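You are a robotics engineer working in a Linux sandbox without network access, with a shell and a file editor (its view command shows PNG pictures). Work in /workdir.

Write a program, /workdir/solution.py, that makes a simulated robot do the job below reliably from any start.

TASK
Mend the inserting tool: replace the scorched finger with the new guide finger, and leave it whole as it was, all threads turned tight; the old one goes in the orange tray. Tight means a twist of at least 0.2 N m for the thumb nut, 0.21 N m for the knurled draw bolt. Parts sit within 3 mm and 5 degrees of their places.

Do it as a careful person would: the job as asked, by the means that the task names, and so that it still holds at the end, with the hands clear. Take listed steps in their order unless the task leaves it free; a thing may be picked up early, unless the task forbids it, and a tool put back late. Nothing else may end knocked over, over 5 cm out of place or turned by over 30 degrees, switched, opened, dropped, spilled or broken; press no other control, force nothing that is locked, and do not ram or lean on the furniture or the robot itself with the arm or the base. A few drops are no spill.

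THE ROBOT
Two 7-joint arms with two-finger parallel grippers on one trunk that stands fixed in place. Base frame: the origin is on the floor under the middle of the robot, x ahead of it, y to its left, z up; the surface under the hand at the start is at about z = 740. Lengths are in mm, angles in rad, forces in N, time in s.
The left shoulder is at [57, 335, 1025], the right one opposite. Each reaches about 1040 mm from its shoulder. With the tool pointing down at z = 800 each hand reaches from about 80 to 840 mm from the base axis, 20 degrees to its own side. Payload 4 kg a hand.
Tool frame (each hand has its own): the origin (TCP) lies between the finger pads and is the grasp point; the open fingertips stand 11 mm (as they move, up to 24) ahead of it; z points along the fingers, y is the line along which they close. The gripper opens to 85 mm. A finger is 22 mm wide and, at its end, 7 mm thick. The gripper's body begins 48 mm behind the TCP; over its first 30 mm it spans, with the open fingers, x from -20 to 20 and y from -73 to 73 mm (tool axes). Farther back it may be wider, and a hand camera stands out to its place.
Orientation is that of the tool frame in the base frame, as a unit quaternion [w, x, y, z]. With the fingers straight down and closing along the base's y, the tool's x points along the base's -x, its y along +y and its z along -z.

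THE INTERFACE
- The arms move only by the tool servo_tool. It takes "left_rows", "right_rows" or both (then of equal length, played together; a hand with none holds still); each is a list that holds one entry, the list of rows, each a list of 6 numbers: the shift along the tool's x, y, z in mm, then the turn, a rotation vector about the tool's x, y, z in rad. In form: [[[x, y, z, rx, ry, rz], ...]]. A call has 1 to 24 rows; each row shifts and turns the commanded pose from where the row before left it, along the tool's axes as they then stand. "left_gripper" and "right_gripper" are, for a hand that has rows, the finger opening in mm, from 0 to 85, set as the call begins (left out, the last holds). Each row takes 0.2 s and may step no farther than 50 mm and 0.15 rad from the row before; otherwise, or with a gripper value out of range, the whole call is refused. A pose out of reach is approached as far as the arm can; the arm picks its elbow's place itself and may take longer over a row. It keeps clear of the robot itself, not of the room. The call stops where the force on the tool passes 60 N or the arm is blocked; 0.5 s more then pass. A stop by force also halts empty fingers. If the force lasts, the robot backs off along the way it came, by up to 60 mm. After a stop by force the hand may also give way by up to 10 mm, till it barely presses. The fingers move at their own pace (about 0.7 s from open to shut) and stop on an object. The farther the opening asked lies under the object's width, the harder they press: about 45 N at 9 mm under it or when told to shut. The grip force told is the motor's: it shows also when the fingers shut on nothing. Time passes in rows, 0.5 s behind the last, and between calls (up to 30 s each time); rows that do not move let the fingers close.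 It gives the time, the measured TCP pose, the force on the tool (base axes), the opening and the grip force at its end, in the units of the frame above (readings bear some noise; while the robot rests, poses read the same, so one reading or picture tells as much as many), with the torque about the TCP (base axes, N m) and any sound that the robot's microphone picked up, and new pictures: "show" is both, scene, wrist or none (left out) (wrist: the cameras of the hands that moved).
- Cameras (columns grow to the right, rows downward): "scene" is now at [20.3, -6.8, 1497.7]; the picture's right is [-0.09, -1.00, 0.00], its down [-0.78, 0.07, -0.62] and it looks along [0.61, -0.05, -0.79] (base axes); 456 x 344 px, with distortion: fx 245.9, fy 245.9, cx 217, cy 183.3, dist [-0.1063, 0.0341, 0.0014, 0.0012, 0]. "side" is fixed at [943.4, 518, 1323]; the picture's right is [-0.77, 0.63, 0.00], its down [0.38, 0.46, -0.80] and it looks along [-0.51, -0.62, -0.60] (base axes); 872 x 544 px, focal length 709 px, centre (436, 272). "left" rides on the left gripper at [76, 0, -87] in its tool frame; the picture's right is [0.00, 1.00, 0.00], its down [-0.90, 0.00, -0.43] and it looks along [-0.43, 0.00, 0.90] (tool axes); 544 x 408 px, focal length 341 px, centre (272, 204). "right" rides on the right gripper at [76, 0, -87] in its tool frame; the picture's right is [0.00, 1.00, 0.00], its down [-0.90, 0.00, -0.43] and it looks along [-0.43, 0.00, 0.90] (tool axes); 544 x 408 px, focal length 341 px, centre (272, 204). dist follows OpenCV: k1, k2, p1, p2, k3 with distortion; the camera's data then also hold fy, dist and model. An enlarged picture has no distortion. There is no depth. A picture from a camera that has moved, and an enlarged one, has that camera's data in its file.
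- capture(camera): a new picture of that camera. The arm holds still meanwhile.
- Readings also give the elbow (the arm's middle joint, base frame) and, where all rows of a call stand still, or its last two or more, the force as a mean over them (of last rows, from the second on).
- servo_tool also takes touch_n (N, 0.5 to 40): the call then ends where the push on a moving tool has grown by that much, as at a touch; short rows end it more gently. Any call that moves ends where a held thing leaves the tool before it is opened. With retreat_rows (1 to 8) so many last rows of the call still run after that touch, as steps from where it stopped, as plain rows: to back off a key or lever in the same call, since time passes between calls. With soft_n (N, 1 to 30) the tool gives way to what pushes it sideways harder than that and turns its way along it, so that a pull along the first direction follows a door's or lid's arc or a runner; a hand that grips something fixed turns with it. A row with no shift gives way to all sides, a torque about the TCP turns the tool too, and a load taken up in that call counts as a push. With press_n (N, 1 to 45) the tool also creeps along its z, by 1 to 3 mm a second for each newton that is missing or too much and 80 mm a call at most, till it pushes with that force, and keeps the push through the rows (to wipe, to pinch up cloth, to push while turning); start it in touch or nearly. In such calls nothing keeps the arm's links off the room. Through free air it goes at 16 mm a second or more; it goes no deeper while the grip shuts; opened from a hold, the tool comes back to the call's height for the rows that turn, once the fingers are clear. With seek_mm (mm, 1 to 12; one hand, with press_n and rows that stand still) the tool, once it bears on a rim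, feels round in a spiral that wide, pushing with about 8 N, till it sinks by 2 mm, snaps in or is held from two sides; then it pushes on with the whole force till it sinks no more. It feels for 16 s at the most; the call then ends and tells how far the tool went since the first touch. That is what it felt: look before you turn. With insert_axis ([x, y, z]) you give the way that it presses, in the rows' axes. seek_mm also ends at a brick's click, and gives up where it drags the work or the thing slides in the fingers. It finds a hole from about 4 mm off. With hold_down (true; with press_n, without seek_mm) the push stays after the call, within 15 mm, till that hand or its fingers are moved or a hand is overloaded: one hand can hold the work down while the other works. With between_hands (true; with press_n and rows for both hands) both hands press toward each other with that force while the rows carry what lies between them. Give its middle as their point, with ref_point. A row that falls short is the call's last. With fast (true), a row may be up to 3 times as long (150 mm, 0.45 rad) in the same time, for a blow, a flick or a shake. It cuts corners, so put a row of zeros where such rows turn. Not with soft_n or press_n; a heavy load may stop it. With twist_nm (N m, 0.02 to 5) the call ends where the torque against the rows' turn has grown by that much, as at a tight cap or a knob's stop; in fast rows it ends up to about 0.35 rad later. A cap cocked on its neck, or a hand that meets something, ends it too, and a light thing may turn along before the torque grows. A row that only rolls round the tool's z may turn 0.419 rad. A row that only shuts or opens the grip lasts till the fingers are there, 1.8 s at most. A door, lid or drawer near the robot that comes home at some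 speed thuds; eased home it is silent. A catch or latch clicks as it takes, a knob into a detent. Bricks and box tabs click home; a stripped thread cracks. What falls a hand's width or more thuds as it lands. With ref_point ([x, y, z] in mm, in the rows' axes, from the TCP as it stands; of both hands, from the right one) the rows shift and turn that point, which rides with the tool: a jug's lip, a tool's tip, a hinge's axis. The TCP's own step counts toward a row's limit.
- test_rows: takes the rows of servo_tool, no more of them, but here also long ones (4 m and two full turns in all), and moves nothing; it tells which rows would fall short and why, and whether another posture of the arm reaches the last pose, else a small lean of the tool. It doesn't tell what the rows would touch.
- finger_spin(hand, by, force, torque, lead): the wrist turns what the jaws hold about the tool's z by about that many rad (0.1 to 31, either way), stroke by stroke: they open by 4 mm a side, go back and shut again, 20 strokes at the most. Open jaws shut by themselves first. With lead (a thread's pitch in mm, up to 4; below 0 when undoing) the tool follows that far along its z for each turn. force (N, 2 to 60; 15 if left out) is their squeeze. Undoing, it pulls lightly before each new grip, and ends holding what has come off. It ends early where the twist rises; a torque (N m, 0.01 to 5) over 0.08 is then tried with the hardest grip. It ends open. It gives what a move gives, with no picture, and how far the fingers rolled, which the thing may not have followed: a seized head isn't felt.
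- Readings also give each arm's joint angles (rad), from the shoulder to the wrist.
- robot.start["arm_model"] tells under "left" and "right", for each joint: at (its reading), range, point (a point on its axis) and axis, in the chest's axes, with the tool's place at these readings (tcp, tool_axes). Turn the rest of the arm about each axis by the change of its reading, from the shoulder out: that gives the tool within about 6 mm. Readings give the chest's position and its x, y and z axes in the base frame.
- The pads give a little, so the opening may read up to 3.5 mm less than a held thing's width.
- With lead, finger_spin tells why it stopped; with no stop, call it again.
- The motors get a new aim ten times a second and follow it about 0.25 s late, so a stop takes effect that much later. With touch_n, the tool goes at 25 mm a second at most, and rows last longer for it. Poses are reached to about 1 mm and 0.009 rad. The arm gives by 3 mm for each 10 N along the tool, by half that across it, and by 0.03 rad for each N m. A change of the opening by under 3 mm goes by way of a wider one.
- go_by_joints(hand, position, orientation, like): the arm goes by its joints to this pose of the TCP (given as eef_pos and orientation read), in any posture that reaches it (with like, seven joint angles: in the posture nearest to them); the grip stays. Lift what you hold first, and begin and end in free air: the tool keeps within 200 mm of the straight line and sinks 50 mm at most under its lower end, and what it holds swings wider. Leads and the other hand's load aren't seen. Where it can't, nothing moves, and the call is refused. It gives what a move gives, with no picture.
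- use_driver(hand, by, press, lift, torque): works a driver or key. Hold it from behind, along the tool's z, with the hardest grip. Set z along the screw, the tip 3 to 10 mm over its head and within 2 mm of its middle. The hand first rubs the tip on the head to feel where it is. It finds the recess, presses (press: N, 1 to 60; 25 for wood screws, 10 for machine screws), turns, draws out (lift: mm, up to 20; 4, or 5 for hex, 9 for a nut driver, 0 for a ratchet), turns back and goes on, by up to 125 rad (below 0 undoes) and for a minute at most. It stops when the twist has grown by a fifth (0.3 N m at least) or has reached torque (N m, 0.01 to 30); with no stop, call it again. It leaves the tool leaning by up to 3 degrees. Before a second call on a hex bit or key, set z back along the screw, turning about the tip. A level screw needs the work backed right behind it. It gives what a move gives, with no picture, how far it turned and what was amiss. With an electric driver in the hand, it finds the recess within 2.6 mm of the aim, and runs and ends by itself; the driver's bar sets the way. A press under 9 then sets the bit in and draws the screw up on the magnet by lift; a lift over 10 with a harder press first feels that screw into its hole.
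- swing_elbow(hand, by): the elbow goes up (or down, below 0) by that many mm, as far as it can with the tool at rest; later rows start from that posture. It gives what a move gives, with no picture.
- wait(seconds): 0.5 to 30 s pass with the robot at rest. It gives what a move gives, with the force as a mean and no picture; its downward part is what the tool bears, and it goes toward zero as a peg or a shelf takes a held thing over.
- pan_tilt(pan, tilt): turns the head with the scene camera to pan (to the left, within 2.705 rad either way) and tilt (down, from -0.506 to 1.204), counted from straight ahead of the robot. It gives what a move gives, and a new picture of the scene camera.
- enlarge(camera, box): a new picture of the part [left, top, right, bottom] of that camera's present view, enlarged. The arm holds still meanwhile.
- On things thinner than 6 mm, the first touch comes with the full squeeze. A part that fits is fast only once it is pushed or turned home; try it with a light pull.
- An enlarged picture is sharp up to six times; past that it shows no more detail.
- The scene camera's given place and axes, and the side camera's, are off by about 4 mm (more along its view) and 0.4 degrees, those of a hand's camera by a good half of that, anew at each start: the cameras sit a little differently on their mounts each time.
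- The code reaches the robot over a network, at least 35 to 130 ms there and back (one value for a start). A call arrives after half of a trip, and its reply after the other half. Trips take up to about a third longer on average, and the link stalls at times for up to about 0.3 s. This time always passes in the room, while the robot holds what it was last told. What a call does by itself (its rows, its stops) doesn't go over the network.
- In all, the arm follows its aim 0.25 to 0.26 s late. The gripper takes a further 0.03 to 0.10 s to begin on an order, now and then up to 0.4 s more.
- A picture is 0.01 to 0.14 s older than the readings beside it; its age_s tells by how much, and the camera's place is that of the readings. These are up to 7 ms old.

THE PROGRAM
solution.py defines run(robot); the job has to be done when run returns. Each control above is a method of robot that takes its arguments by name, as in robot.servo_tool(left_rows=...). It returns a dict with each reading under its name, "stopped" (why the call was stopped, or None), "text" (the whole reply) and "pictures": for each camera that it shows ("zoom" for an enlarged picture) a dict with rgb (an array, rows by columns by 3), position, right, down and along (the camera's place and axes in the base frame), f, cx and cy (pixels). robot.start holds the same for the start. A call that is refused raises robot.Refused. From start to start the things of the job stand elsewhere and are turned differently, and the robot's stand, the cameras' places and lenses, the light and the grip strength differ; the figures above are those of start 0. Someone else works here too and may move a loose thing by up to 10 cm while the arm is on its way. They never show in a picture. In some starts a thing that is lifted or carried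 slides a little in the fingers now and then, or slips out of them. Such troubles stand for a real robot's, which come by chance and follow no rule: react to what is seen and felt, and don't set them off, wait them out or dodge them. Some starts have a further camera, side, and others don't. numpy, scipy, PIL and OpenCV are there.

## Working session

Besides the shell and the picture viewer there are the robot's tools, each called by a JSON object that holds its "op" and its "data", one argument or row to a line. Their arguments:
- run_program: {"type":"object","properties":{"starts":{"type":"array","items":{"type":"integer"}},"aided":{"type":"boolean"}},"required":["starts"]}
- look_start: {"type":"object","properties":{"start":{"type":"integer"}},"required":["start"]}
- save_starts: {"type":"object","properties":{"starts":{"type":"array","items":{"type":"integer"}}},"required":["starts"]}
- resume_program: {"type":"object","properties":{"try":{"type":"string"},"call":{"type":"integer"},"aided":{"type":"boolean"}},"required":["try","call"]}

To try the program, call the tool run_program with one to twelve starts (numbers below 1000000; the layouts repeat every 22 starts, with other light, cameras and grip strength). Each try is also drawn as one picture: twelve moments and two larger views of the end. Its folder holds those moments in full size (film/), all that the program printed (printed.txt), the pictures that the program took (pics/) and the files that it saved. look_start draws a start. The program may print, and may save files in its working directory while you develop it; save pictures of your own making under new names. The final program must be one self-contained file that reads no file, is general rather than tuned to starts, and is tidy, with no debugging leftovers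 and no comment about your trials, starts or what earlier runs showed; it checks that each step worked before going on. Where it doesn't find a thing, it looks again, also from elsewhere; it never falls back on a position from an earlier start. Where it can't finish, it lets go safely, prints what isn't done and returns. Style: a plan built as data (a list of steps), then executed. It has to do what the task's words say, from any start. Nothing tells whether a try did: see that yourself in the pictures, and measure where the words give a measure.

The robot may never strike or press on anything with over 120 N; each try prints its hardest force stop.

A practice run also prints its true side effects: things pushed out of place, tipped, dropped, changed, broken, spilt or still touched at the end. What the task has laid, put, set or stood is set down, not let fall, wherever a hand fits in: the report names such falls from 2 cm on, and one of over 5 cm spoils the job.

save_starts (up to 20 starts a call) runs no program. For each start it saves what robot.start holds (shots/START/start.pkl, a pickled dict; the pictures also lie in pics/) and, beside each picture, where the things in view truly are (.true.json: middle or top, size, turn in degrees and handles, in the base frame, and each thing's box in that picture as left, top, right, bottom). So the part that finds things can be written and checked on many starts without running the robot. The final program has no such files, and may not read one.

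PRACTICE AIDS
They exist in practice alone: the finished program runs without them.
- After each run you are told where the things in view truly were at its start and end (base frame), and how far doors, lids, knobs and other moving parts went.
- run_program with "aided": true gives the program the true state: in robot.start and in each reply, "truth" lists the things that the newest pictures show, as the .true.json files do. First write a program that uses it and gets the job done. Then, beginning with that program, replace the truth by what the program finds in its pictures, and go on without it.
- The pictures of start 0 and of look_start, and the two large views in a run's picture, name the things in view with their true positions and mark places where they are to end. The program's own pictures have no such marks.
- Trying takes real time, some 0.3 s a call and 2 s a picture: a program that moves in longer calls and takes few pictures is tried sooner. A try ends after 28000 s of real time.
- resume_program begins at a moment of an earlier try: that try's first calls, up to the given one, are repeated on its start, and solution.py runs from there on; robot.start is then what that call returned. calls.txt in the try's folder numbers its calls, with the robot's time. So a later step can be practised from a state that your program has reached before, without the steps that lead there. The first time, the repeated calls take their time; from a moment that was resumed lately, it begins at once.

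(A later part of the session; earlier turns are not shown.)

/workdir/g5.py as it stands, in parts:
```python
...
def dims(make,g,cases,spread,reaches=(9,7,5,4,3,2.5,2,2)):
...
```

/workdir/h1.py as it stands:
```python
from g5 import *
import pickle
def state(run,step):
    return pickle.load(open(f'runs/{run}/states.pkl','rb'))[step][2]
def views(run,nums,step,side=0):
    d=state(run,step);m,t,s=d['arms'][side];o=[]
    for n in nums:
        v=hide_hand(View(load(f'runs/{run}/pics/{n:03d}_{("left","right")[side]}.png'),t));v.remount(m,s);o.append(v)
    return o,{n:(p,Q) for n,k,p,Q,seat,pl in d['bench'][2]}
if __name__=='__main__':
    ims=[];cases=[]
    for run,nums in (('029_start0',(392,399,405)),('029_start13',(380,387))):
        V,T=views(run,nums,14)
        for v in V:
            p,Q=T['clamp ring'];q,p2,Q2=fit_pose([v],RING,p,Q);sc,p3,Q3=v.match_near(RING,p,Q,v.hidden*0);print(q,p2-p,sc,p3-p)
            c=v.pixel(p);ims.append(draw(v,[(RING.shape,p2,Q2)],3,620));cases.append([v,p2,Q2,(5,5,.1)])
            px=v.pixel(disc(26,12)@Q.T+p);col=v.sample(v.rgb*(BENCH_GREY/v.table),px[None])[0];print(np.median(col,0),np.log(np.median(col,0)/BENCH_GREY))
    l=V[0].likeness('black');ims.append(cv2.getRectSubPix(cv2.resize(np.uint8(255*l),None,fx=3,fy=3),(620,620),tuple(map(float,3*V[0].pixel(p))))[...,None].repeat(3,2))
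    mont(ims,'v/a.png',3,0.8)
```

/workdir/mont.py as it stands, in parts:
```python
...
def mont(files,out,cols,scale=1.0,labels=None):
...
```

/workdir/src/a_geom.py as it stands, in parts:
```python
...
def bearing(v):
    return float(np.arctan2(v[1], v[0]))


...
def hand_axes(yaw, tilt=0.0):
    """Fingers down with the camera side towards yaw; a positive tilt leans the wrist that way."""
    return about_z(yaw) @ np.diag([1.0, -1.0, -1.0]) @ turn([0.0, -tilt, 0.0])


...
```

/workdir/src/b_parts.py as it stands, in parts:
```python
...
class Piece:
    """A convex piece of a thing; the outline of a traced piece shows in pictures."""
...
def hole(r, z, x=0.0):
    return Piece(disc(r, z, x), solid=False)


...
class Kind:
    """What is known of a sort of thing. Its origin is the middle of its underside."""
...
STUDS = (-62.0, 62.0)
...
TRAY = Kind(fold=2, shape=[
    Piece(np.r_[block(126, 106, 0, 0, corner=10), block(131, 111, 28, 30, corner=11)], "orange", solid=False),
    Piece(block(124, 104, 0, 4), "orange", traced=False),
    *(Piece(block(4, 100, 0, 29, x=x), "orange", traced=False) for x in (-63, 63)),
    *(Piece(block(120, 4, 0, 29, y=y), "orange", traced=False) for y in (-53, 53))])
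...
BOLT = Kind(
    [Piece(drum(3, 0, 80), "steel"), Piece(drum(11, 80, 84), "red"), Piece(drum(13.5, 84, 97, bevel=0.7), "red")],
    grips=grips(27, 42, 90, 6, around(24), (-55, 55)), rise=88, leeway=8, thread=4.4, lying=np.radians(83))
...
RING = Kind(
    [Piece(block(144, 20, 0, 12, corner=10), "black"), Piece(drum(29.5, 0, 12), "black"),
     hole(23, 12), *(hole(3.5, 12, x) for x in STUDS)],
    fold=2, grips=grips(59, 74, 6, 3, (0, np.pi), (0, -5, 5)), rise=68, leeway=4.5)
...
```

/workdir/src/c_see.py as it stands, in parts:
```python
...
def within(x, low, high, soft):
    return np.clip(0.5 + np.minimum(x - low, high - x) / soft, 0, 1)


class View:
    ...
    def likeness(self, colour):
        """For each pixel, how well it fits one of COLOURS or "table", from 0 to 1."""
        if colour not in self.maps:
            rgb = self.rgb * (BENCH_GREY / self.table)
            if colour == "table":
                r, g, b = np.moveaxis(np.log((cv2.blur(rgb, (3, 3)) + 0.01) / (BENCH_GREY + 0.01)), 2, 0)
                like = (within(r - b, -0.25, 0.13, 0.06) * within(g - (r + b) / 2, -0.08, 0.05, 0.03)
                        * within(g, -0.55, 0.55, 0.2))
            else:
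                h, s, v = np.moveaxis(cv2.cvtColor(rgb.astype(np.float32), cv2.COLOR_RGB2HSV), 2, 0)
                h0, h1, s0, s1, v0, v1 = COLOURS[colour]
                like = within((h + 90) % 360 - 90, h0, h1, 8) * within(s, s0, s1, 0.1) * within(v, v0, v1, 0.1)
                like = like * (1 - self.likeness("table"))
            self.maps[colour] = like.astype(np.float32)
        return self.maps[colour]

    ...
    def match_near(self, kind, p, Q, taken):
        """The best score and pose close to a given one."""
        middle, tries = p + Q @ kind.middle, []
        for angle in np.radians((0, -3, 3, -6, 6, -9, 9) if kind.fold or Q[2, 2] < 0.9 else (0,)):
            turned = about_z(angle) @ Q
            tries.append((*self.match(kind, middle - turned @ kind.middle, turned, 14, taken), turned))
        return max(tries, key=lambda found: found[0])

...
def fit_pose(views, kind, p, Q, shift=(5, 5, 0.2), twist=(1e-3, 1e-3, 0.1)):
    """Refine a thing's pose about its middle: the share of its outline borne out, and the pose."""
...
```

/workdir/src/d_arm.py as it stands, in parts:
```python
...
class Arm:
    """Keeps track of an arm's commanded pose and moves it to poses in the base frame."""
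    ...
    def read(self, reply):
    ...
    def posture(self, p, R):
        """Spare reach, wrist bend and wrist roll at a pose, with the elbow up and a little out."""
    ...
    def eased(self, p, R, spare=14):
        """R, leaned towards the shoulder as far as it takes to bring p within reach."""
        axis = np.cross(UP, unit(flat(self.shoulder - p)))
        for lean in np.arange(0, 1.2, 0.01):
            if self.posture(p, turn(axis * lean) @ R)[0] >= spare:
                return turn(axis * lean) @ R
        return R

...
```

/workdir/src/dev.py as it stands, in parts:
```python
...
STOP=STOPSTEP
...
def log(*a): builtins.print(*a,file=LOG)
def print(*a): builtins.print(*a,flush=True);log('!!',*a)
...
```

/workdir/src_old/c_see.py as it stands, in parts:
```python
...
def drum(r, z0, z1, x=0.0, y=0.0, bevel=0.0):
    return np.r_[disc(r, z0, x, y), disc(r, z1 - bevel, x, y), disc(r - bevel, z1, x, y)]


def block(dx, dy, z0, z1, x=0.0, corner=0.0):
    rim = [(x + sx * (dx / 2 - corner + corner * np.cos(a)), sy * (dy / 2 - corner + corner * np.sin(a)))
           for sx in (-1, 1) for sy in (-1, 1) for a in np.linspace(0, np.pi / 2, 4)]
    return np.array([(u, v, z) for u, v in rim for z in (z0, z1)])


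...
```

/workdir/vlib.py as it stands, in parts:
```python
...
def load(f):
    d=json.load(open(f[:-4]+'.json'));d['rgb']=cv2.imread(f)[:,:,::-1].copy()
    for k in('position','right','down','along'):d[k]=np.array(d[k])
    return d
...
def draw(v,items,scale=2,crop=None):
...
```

View /workdir/v/a.png

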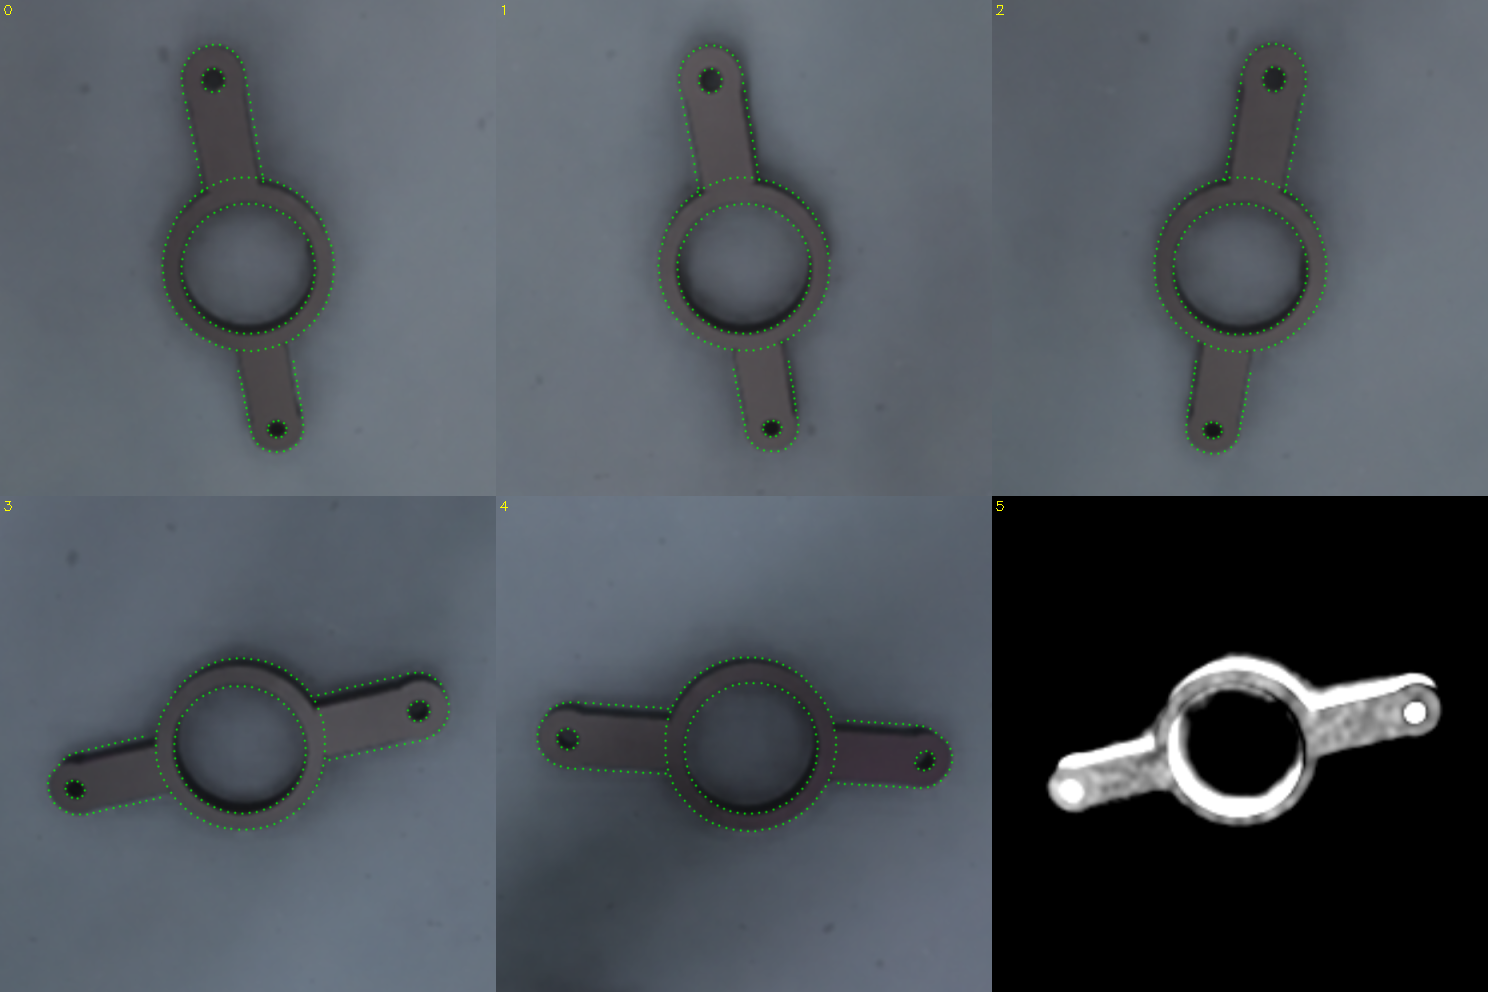

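```bash
cd /workdir; cat > sl.sh <<'E'
#!/bin/bash
# sl.sh run from to
awk -v a="^=== $2 " -v b="^=== $3 " '$0~a{f=1} $0~b{f=0} f' runs/$1/log.txt | sed -e 's/ el \[[^]]*\]//' -e 's/stopped in row/STOP/' -e 's/([a-z]* hand): the force on the tool changed.*//' -e 's/([a-z]* hand): the torque grew.*/tq/' | cut -c1-${4:-175}
E
chmod +x sl.sh; ./sl.sh 029_start0 20 23 | grep -vE 'gripp=(42|22)|rows=12:' | head -70; grep -E '^(>|!!|===)' runs/029_start13/log.txt | awk '/^=== 12/{f=1} f' | grep -E 'height|released|===|fit' | cut -c1-150
```

```text
=== 20 fit ['guide cap'] call 589 t=1031.0
> choose guide cap cost 0.3 left gripyaw 210 tilt 0 off [ 0.   0.  23.9] to [604.6 101.2 828. ] yaw 90 tilt 0 posture [260.1   0.7  -0.1] [129.    1.1   0.4] 2.0s
  #590 [1035.2] l rows=8 gripp=85.0: [439.6  64.3 888.4] lean [0.5 0. ] y-80 F [-0.4  0.1  0. ] T 0.03 op 85.3 0 j7 0.9
  #591 capture left None
> fit ['CAP'] score 0.96 support 0.86 [443.4  54.8 739.5] moved [ 0.3  0.2 -0. ]
> located guide cap [443.4  54.8 739.5] TRUE-belief [ 0.6 -1.8 -0.3] at [444.0, 53.0, 750.0] yaw -90.0 (belief 90) tilt 0
> choose guide cap cost 0.3 left gripyaw 210 tilt 0 off [ 0.   0.  23.9] to [604.6 101.2 828. ] yaw 90 tilt 0 posture [260.8   0.7  -0.1] [129.    1.1   0.4] 1.0s
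  #592 capture side None
> take guide cap table TRUE-belief [ 0.6 -1.8 -0.3] at [444.0, 53.0, 750.0] yaw -90.0 (belief 90) tilt 0
  #593 [1037.9] l rows=4 gripp=72.0: [442.8  55.1 796.8] lean [0.1 0.5] y-60 F [0.6 0.  0.7] T -0.01 op 72.3 0 j7 0.6
  #594 [1038.9] l rows=2: [444.3  55.2 798.3] lean [0.2 0.3] y-60 F [ 0.   0.6 -0.6] T 0.0 op 72.3 0 j7 0.6
  #595 [1040.0] l rows=2: [443.1  55.  798.3] lean [0.2 0.3] y-60 F [ 0.5  0.4 -0.3] T -0.01 op 72.3 0 j7 0.6
  #596 [1042.0] l rows=7 touch=5: [443.9  55.4 763.5] lean [-0.1 -0.1] y-60 F [-0.3 -0.1  0. ] T 0.0 op 72.3 0 j7 0.6
  #597 [1043.0] l rows=2: [443.7  54.2 763.6] lean [ 0.1 -0.1] y-60 F [-0.3 -0.4  0.6] T 0.02 op 72.3 0 j7 0.6
  #598 [1044.0] l rows=2: [443.7  54.3 763.5] lean [ 0.1 -0.1] y-60 F [ 0.   1.  -0.8] T -0.01 op 72.3 0 j7 0.6
  #599 [1045.7] l rows=1 gripp=0.0: [443.7  54.2 763.7] lean [ 0.1 -0.1] y-60 F [-0.5  0.3  1.3] T 0.03 op 56.0 44 j7 0.6
  #600 [1047.0] l rows=3 touch=8: [443.1  55.5 778.1] lean [ 0.1 -0.1] y-60 F [ 0.5 -0.1 -0.7] T 0.02 op 56.0 44 j7 0.7
> taken guide cap TRUE-belief [ 0.2 -1.1  0.3] at [443.0, 55.0, 765.0] yaw -90.0 (belief 90) tilt 0
  #601 [1048.6] l rows=4: [444.   54.3 867.8] lean [ 0.1 -0.1] y-60 F [-0.2  0.3 -0.7] T 0.01 op 56.0 44 j7 0.6
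  #602 [1051.1] l rows=9: [603.8 101.8 885.8] lean [ 0.1 -0.1] y-60 F [-0.9 -0.8 -0.9] T 0.01 op 56.0 44 j7 0.8
  #603 [1052.1] l rows=2: [604.5 100.7 885.6] lean [ 0.1 -0.1] y-60 F [-0.3 -0.1 -0.6] T 0.0 op 56.0 44 j7 0.8
> lower TRUE-belief [ 0.8 -1.3 -0.2] at [605.0, 100.0, 872.0] yaw -90.0 (belief 90) tilt 0
  #604 [1054.1] l rows=7 touch=4: [605.3 100.1 858.5] lean [-0.1 -0.1] y-60 F [ 0.2  0.5 -0.9] T -0.02 op 56.0 45 j7 0.8
  #605 [1055.6] l rows=7 touch=4: [604.5 100.6 854.6] lean [-0.1 -0.1] y-60 F [-0.2  0.1  0.5] T -0.02 op 56.0 44 j7 0.8 STOP 5 
> height 2.4
  #606 [1056.6] l rows=1 gripp=72.0: [605.3  99.7 854.3] lean [-0.1 -0.1] y-60 F [-0.1  0.3 -0.2] T 0.03 op 72.6 0 j7 0.8
  #607 [1058.0] l rows=3: [604.7 101.2 890.3] lean [ 0.1 -0.1] y-60 F [ 0.  -0.2  0. ] T 0.0 op 72.6 0 j7 0.8
> released guide cap TRUE-belief [ 0.4 -1.2  2.2] at [605.0, 100.0, 841.0] yaw -90.0 (belief 90) tilt 0
=== 21 fit ['draw bolt'] call 607 t=1058.0
> choose draw bolt cost 3.0 left gripyaw 345 tilt 55 off [ 14.2  -3.8 100.3] to [604.7 101.3 773.9] yaw 90 tilt 0 posture [181.4   0.9   2. ] [120.5   1.3  -1. ] 0.0s
  #608 [1060.2] l rows=7 gripp=85.0: [580.3 324.5 891. ] lean [ 0.1 -0.1] y-60 F [ 0.4 -0.9 -0.5] T 0.0 op 85.4 0 j7 1.2
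  #609 capture left None
> fit ['BOLT'] score 0.73 support 0.49 [584.7 266.  742.7] moved [-0.9 -0.6 -0. ]
> located draw bolt [584.7 266.  742.7] TRUE-belief [-1.1 -1.1  0.4] at [582.0, 313.0, 749.0] yaw -166.0 (belief -23) tilt 82
> choose draw bolt cost 3.0 left gripyaw 345 tilt 55 off [ 14.2  -3.8 100.3] to [604.7 101.3 773.9] yaw 90 tilt 0 posture [188.1   0.9   1.9] [120.5   1.3  -1. ] 0.0s
  #610 capture side None
> take draw bolt table TRUE-belief [-1.1 -1.1  0.4] at [582.0, 313.0, 749.0] yaw -166.0 (belief -23) tilt 82
  #612 [1064.8] l rows=8 touch=5: [579.4 363.9 768.9] lean [  0.5 -26.8] y-88 F [-0.6  0.2  0.2] T -0.03 op 41.6 0 j7 2.2
  #613 [1065.8] l rows=2: [581.7 362.8 768.5] lean [  0.7 -26.8] y-88 F [ 0.5 -0.9 -0.8] T -0.02 op 41.6 0 j7 2.2
  #614 [1066.8] l rows=2: [581.8 364.  768.6] lean [  0.7 -26.8] y-88 F [0.  0.  0.2] T 0.01 op 41.6 0 j7 2.2
  #615 [1068.0] l rows=1 gripp=0.0: [581.8 364.3 769.7] lean [  0.8 -27. ] y-88 F [ 0.3 -0.4  1.3] T 0.03 op 27.5 45 j7 2.2
  #616 [1069.5] l rows=4 touch=8: [580.9 363.8 785.1] lean [  0.8 -26.8] y-88 F [ 0.1  0.  -0.2] T 0.06 op 27.5 45 j7 2.2
> taken draw bolt TRUE-belief [-0.5 -0.6  0.1] at [582.0, 313.0, 764.0] yaw -167.0 (belief -23) tilt 82
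  #617 [1071.7] l rows=5: [580.2 363.3 905.6] lean [  0.8 -26.8] y-88 F [-0.8  0.2  0.3] T 0.0 op 27.5 45 j7 2.0
  #618 [1076.9] l rows=23: [608.  115.6 962.8] lean [-11.9 -45.4] y75 F [ 0.   0.3 -0.2] T 0.02 op 27.5 45 j7 -0.9
> lower TRUE-belief [ 0.6  0.8 -1.4] at [605.0, 102.0, 909.0] yaw 44.0 (belief 90) tilt 1
  #619 [1081.3] l rows=19 touch=4: [608.3 114.7 880.8] lean [-12.  -45.3] y75 F [ 0.1 -0.4  0. ] T -0.04 op 27.5 44 j7 -0.8
  #620 [1082.7] l rows=7 touch=4: [608.3 113.7 875.7] lean [-11.6 -45.6] y75 F [ 1.  -0.8 -1.4] T 0.02 op 27.5 45 j7 -0.8 STOP 4 
> height 0.8
  #622 [1084.9] l rows=3: [608.7 115.3 911.4] lean [-11.7 -45.4] y75 F [0.9 0.  0.1] T 0.0 op 41.9 0 j7 -0.9
> released draw bolt TRUE-belief [ 0.4 -1.2 -0.4] at [605.0, 100.0, 822.0] yaw 44.0 (belief 90) tilt 0
=== 22 screw_on ['draw bolt'] call 622 t=1084.9
  #624 [1089.6] l rows=8 touch=5: [604.5 101.3 879.4] lean [0. 0.] y95 F [-0.2 -0.2  0.2] T 0.01 op 41.9 0 j7 -1.7
  #626 [1091.7] l rows=1: [604.9 101.4 879.6] lean [ 0.1 -0.1] y95 F [-0.1 -0.6  4.2] T 0.02 op 27.6 19 j7 -1.7
  #627 [1096.2] l rows=12 twist=0.12: [604.2 100.  878.8] lean [-0.1 -0.1] y-168 F [-0.4 -2.3  1.5] T -0.04 op 27.6 20 j7 2.0
  #630 [1102.5] l rows=1: [604.4 101.1 878.6] lean [-0.2  0.1] y95 F [ 0.4  0.8 -0.4] T -0.03 op 41.6 0 j7 -1.5
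  #632 [1104.6] l rows=1: [604.7 101.7 878.7] lean [-0.1  0.1] y95 F [1.5 1.4 0.4] T -0.01 op 27.7 18 j7 -1.5
  #633 [1109.0] l rows=12 twist=0.12: [603.2 100.  877.9] lean [-0.1 -0.1] y-168 F [-0.2 -1.8  0.5] T 0.02 op 27.7 18 j7 2.0
  #636 [1115.3] l rows=1: [604.1 102.2 878.4] lean [-0.3 -0. ] y96 F [ 0.1 -1.   0.9] T 0.01 op 41.5 0 j7 -1.5
  #637 [1116.4] l rows=2: [605.  101.  878.2] lean [-0.4 -0.1] y96 F [ 0.4 -0.8 -0.3] T 0.01 op 41.5 0 j7 -1.5
  #639 [1118.2] l rows=1: [604.8 100.9 878.1] lean [ 0.1 -0.1] y96 F [-0.3  1.4  2. ] T 0.01 op 27.6 18 j7 -1.5
  #640 [1122.7] l rows=12 twist=0.12: [604.4 100.1 877.4] lean [0.1 0. ] y-168 F [-1.9 -2.2  1. ] T 0.05 op 27.6 17 j7 2.0
  #641 [1124.0] l rows=2 touch=4: [604.4 100.1 877.4] lean [0. 0.] y-168 F [-0.3 -1.1  0.3] T -0.03 op 27.6 18 j7 2.0 STOP 2 
  #642 [1124.8] l rows=1: [604.4 100.1 877.4] lean [-0.1 -0. ] y-168 F [-1.8 -3.8 -0.5] T -0.04 op 27.6 17 j7 2.0
  #645 [1131.2] l rows=1: [604.6 101.3 878.7] lean [ 0.2 -0.1] y96 F [ 0.1  0.1 -0.6] T -0.06 op 41.6 0 j7 -1.5
  #647 [1133.0] l rows=1: [605.  101.3 878.9] lean [-0.2 -0.2] y96 F [ 0.1 -0.1  3.3] T 0.03 op 27.4 18 j7 -1.5
  #648 [1137.4] l rows=12 twist=0.12: [603.9 100.1 878. ] lean [ 0.1 -0.1] y-168 F [-0.9 -2.7  1.4] T 0.04 op 27.4 18 j7 2.0
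  #651 [1143.6] l rows=1: [604.3 101.4 878. ] lean [0.2 0. ] y96 F [-0.7  1.4 -0.8] T 0.0 op 41.4 0 j7 -1.5
  #653 [1145.6] l rows=1: [604.8 101.4 878.4] lean [-0.2  0.1] y96 F [-0.4 -0.6  2.8] T -0.02 op 27.7 18 j7 -1.5
  #654 [1150.1] l rows=12 twist=0.12: [603.7 100.  877.8] lean [-0.1 -0. ] y-168 F [-1.8 -2.7  1.7] T 0.02 op 27.7 19 j7 2.0
=== 12 discard ['scorched finger'] call 299 t=512.3
> fit ['TRAY'] score 0.87 support 0.84 [464.  387.1 737.7] moved [0.3 0.1 1. ]
> height 2.0
> released scorched finger TRUE-belief [  0.2   0.  -15.8] at [464.0, 382.0, 747.0] yaw 0.0 (belief -0) tilt 90
=== 13 fit ['new finger'] call 316 t=542.6
> fit ['HOLDER'] score 0.92 support 0.78 [565.9 389.8 740.1] moved [-0.1 -0.   0. ]
> height 14.9
> height -0.6
> released new finger TRUE-belief [-0.4  0.2 -0.4] at [488.0, 610.0, 797.0] yaw 150.0 (belief 150) tilt 0
=== 14 fit ['clamp ring'] call 333 t=572.7
> fit ['RING'] score 0.53 support 0.23 [419.3 939.1 740.1] moved [-0.6 -0.9  0. ]
> fit ['RING'] score 0.58 support 0.13 [ 366.1 1240.2  740.1] moved [0.1 1.5 0. ]
> fit ['RING'] score 0.39 support 0.35 [418.  942.5 740.1] moved [-0.1  2.3 -0. ]
> fit ['RING'] score 0.46 support 0.09 [ 237.2 1195.8  740.1] moved [1.5 3.8 0. ]
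> fit ['RING'] score 0.63 support 0.79 [419.9 945.3 740.1] moved [ 0.2  3.5 -0. ]
> fit ['RING'] score 0.83 support 0.60 [420.1 945.1 740.1] moved [ 1.9  1.8 -0. ]
> height 0.1
> released clamp ring TRUE-belief [ 0.3  0.2 -0.1] at [506.0, 600.0, 784.0] yaw -90.0 (belief 90) tilt 0
=== 15 fit ['second nut'] call 355 t=610.6
> fit ['NUT'] score 0.84 support 0.58 [480.2 745.1 740.1] moved [ 0.4  0.2 -0. ]
> height -0.3
> released second nut TRUE-belief [-0.7  0.2 -0.6] at [505.0, 662.0, 804.0] yaw 116.0 (belief 90) tilt 0
=== 16 screw_on ['second nut'] call 372 t=632.5
=== 17 fit ['first nut'] call 445 t=759.6
> fit ['NUT'] score 0.87 support 0.61 [599.9 485.6 740.1] moved [0.4 0.3 0. ]
> height 0.1
> released first nut TRUE-belief [-0.8  0.2  0.4] at [505.0, 538.0, 805.0] yaw 120.0 (belief 90) tilt 0
=== 18 screw_on ['first nut'] call 461 t=781.7
=== 19 fit ['stripper'] call 548 t=918.5
> fit ['STRIPPER'] score 0.88 support 0.66 [600.4 725.  740.1] moved [ 0.2 -0.2 -0. ]
> height -0.3
> released stripper TRUE-belief [-0.7  0.2  0.4] at [505.0, 600.0, 814.0] yaw -90.0 (belief 90) tilt 0
=== 20 fit ['guide cap'] call 567 t=944.4
> fit ['CAP'] score 0.89 support 0.75 [379.5 725.  740.2] moved [-0.3 -0.2  0. ]
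> height 1.7
> released guide cap TRUE-belief [-0.7  0.2  0.6] at [505.0, 600.0, 840.0] yaw -90.0 (belief 90) tilt 0
=== 21 fit ['draw bolt'] call 582 t=966.4
> fit ['BOLT'] score 0.78 support 0.45 [542.  780.7 743.3] moved [ 0.5 -0.2 -0. ]
> height 73.0
> height -1.5
> released draw bolt TRUE-belief [-0.7  0.2 -1. ] at [505.0, 600.0, 822.0] yaw 23.0 (belief 90) tilt 0
=== 22 screw_on ['draw bolt'] call 603 t=998.1
=== 23 withdraw [] call 659 t=1092.4
```

```bash
cd /workdir; for s in 0 13 21 4; do stat -c '%y %n' runs/029_start$s/solution.py runs/029_start$s/pics/000_scene.png runs/029_start$s/log.txt runs/029_start$s/film.png; done; ls -l --time-style=full-iso runs/029_start0/pics/*_left.png | awk '{print $7,$9}' | sed -n '1p;2p;8p;12p;18p;26p;30p'; stat -c '%y' solution.py; nproc
```

```text
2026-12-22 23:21:44.205746681 +0000 runs/029_start0/solution.py
1970-01-01 00:00:00.000000000 +0000 runs/029_start0/pics/000_scene.png
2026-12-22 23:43:32.380227328 +0000 runs/029_start0/log.txt
1970-01-01 00:00:00.000000000 +0000 runs/029_start0/film.png
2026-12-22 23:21:42.855317652 +0000 runs/029_start13/solution.py
1970-01-01 00:00:00.000000000 +0000 runs/029_start13/pics/000_scene.png
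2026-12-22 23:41:03.050000999 +0000 runs/029_start13/log.txt
1970-01-01 00:00:00.000000000 +0000 runs/029_start13/film.png
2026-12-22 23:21:42.485737564 +0000 runs/029_start21/solution.py
1970-01-01 00:00:00.000000000 +0000 runs/029_start21/pics/000_scene.png
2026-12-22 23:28:06.543779875 +0000 runs/029_start21/log.txt
1970-01-01 00:00:00.000000000 +0000 runs/029_start21/film.png
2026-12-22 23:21:42.961327545 +0000 runs/029_start4/solution.py
1970-01-01 00:00:00.000000000 +0000 runs/029_start4/pics/000_scene.png
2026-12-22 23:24:03.523770993 +0000 runs/029_start4/log.txt
1970-01-01 00:00:00.000000000 +0000 runs/029_start4/film.png
00:00:00.000000000 runs/029_start0/pics/000_left.png
00:00:00.000000000 runs/029_start0/pics/009_left.png
00:00:00.000000000 runs/029_start0/pics/090_left.png
00:00:00.000000000 runs/029_start0/pics/322_left.png
00:00:00.000000000 runs/029_start0/pics/392_left.png
00:00:00.000000000 runs/029_start0/pics/521_left.png
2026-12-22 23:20:56.872691682 +0000
2
```

View /workdir/runs/029_start0/film.png

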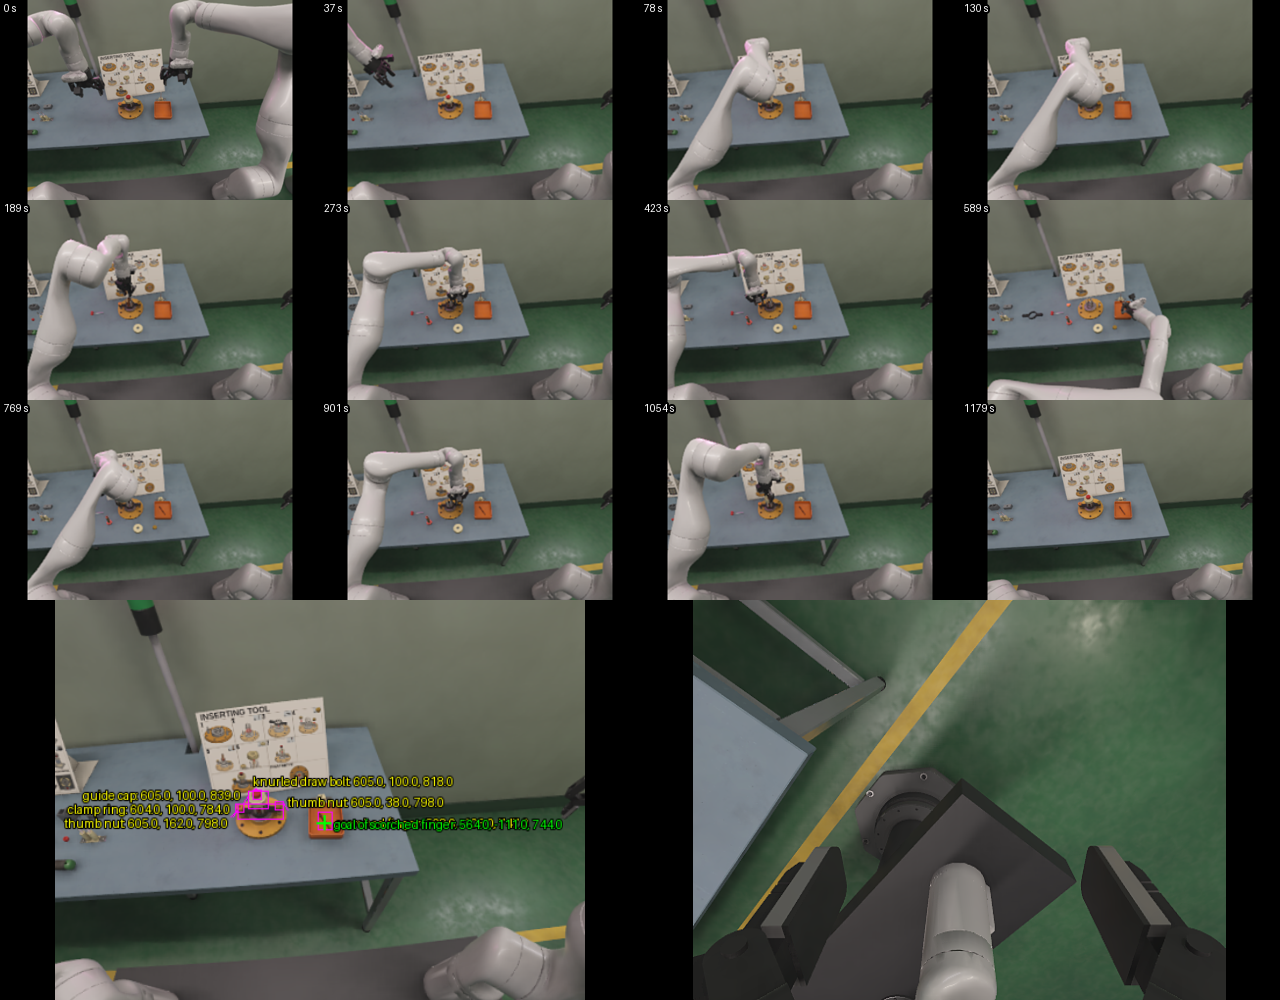

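```bash
cd /workdir; python3 - <<'E'
p='src/c_see.py';s=open(p).read()
s=s.replace('''                like = like * (1 - self.likeness("table"))
''','''                table = self.likeness("table")
                if colour == "black":
                    darker = (v + 0.01) / (cv2.morphologyEx(v, cv2.MORPH_CLOSE, np.ones((41, 41))) + 0.01)
                    table = table * within(darker, 0.8, 9, 0.1)
                like = like * (1 - table)
''')
open(p,'w').write(s)
E
cat > h2.py <<'E'
from h1 import *
cases=[];ims=[]
for run,nums in (('029_start0',(392,399,405)),('029_start13',(380,387))):
    V,T=views(run,nums,14)
    for v in V:
        p,Q=T['clamp ring'];q,p2,Q2=fit_pose([v],RING,p,Q);sc,p3,Q3=v.match_near(RING,p,Q,v.hidden*0);print(q,p2-p,sc,p3-p);cases.append([v,p2,Q2,(5,5,.1)])
def ring(g):return Kind([Piece(block(124,g[0],0,g[5]),'black'),*(Piece(drum(g[1],0,g[5],x),'black') for x in STUDS),Piece(drum(g[2],0,12),'black'),hole(g[3],12),*(hole(g[4],g[5],x) for x in STUDS)],fold=2)
g=dims(ring,[18,10,29.3,22.5,3.5,12],cases,1,(3,2.5,2,2));print(g)
for c in cases:
    q,p,Q=fit_pose([c[0]],ring(g),c[1],c[2]);print(round(q,2),p,np.degrees(bearing(Q[:,0])));ims.append(draw(c[0],[(ring(g).shape,p,Q)],3,620))
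cases=[]
for run,nums in (('029_start0',(663,)),('029_start13',(639,))):
    V,T=views(run,nums,21)
    for v in V:
        p,Q=T['draw bolt'];q,p,Q=fit_pose([v],BOLT,p,Q);print(q);cases.append([v,p,Q,(5,5,.1)]);ims.append(draw(v,[(BOLT.shape,p,Q)],4,620))
for run,nums in (('029_start0',(357,374)),):
    V,T=views(run,nums,13)
    for v in V:
        p,Q=T['tray'];q,p,Q=fit_pose([v],TRAY,p,Q,(5,5,2));print(q,p);ims.append(draw(v,[(TRAY.shape,p,Q)],2,620))
mont(ims,'v/a.png',3,0.75)
E
python3 h2.py; grep -ho 'el \[[^]]*\]' runs/029_start*/log.txt | tr -d '[]' | sort -k4 -n | head -3
```

```text
0.6426633530060899 [-0.82 -0.24  0.03] 0.8854783177375793 [-0.45 -2.57  0.  ]
0.5387611597566604 [-0.32 -0.17  0.03] 0.9000530242919922 [0.43 2.54 0.  ]
0.5698600336253539 [-0.36  0.48  0.03] 0.863965630531311 [ 0.45 -2.59  0.  ]
0.5876159412127142 [ 0.84 -0.28  0.01] 0.8115950226783752 [ 1.3  -2.28  0.  ]
0.5985472847937974 [ 0.54 -0.66 -0.  ] 0.8670297265052795 [-1.75 -1.97  0.  ]
[17.93 10.12 29.56 23.44  3.4  11.75]
0.64 [582.71 492.84 739.63] 90.03971817340454
0.59 [582.97 493.25 739.6 ] 90.31687558782346
0.58 [582.97 493.45 739.63] 90.03138502569858
0.66 [420.27 945.52 740.12] 44.445919862107296
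0.64 [420.12 945.08 740.1 ] 44.50738033839545
0.4905497219476131
0.3317785394300624
0.9928571428571429 [ 564.35 -109.05  736.92]
0.688 [ 563.02 -110.27  737.62]
el   16  -90 1014
el   18  -87 1014
el   15  -89 1018
```

View /workdir/v/a.png

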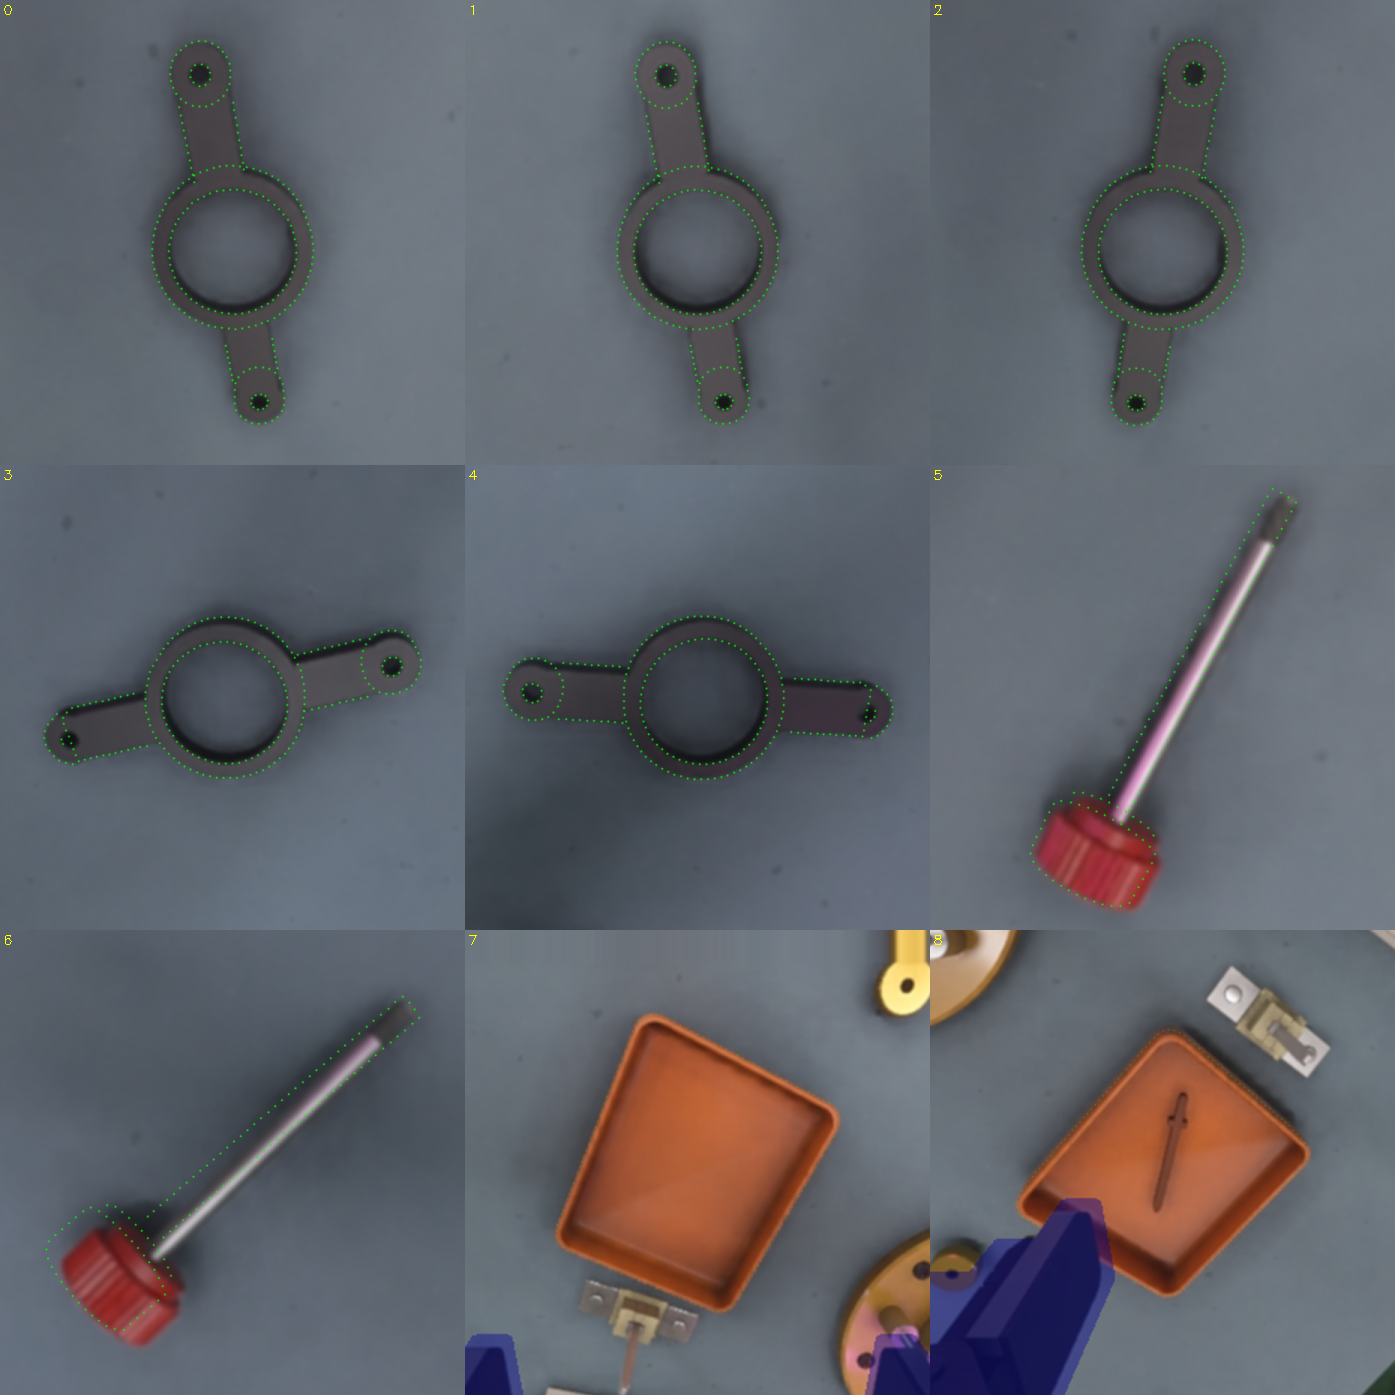

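```bash
cd /workdir; awk '/^=== 12/{f=1} /^=== 14/{f=0} f' runs/029_start0/log.txt | grep -v '^>' | sed -e 's/F \[.*j7/j7/' | cut -c1-150 | head -24; cat > h3.py <<'E'
import pickle
for _f in('a_geom','b_parts','c_see','d_arm'):exec(open(f'/workdir/src/{_f}.py').read())
class Rb:start=pickle.load(open('shots/4/start.pkl','rb'))
a=Arm(Rb,'left');print(a.shoulder,a.upper,a.fore,a.wrist)
for p in ([754.5,111,824],[754.5,111,840],[754.5,111,860],[705,38,824],[712,-405*-1,824]):
    p=np.array(p);R=hand_axes(0);print(p,a.posture(p,R),[round(np.degrees(np.arccos(-a.eased(p,R,s)[2,2])),1) for s in(3,6,11)])
E
python3 h3.py
```

```text
=== 12 discard ['scorched finger'] call 313 t=568.0
  #314 [570.5] l rows=7 gripp=85.0: [ 562.7 -110.   945.3] lean [-0.1 -0.1] y-160 j7 2.1 el [ 332  106 1252]
  #315 capture left None
  #316 capture side None
  #317 [573.4] l rows=7 gripp=14.0: [588.5 111.5 868.9] lean [-0.2 -0.1] y-120 j7 1.8 el [ 326  205 1326]
  #318 [574.4] l rows=2: [587.5 110.6 869.1] lean [-0.1 -0.1] y-120 j7 1.8 el [ 327  207 1327]
  #319 [575.4] l rows=2: [587.4 111.7 869.1] lean [-0.1 -0.1] y-120 j7 1.8 el [ 326  206 1325]
  #320 [577.5] l rows=7 touch=5: [586.9 111.1 834.9] lean [-0.1 -0.1] y-120 j7 1.8 el [ 336  200 1314]
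  #321 [578.5] l rows=1 gripp=0.0: [586.9 111.  835.2] lean [ 0.5 -0.1] y-120 j7 1.8 el [ 335  201 1315]
  #322 [581.9] l rows=14 touch=8: [586.  111.7 905.4] lean [-0.1 -0.1] y-120 j7 1.8 el [ 315  211 1339]
  #323 [583.1] l rows=1: [585.7 111.8 920.5] lean [-0.1 -0.1] y-120 j7 1.8 el [ 312  213 1342]
  #324 [588.6] l rows=24: [ 538.5 -120.3  847.2] lean [46.8 19.5] y23 j7 -1.4 el [  12  -85 1058]
  #325 [589.8] l rows=3: [ 538.3 -118.2  801.2] lean [46.7 19.5] y23 j7 -1.5 el [  13  -88 1031]
  #326 [591.2] l rows=4 touch=3: [ 538.1 -120.   786.4] lean [46.7 19.5] y23 j7 -1.5 el [  15  -89 1018]
  #327 [593.0] l rows=7 touch=3: [ 537.8 -120.4  781.3] lean [46.8 19.5] y23 j7 -1.5 el [  16  -90 1014] stopped in row 6 (left hand): the force on th
  #328 [594.0] l rows=1 gripp=14.0: [ 537.9 -120.4  781.3] lean [46.5 19.5] y22 j7 -1.5 el [  18  -87 1014]
  #329 [595.2] l rows=3: [ 537.9 -119.8  816.4] lean [46.5 19.5] y22 j7 -1.4 el [  16  -88 1044]
=== 13 fit ['new finger'] call 329 t=595.2
  #330 [598.6] l rows=9 gripp=85.0: [630.2 -89.  943.6] lean [10.1 -7.5] y40 j7 -1.0 el [ 283   62 1261]
  #331 capture left None
  #332 capture side None
  #333 [601.7] l rows=7 gripp=14.0: [ 663.  -109.2  854.9] lean [11.8 -0.1] y0 j7 -0.5 el [ 324   42 1180]
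  #334 [602.7] l rows=2: [ 662.9 -109.2  854.5] lean [11.8  0. ] y0 j7 -0.5 el [ 324   42 1180]
  #335 [603.9] l rows=2: [ 661.9 -109.2  854.5] lean [11.8 -0.1] y0 j7 -0.5 el [ 322   39 1180]
[  60.   330.  1024.6] 420.8067014675503 314.4400896832336 309.50008077543373
[754.5 111.  824. ] (-1.061892481900145, np.float64(1.7192409451475197), np.float64(-0.3054653492532964)) [np.float64(1.1), np.float64(1.7), np.float64(2.3)]
[754.5 111.  840. ] (-3.5977663697475464, np.float64(1.7406598577967551), np.float64(-0.30546534925329627)) [np.float64(1.7), np.float64(2.3), np.float64(2.9)]
[754.5 111.  860. ] (-7.2404366240292575, np.float64(1.7672117937310772), np.float64(-0.30546534925329627)) [np.float64(2.3), np.float64(2.9), np.float64(3.4)]
[705  38 824] (18.90313926790725, np.float64(1.475414861279902), np.float64(-0.5141968497995413)) [np.float64(0.0), np.float64(0.0), np.float64(0.0)]
[712 405 824] (69.97374375378013, np.float64(1.2523047613160059), np.float64(-0.06232792110756931)) [np.float64(0.0), np.float64(0.0), np.float64(0.0)]
```

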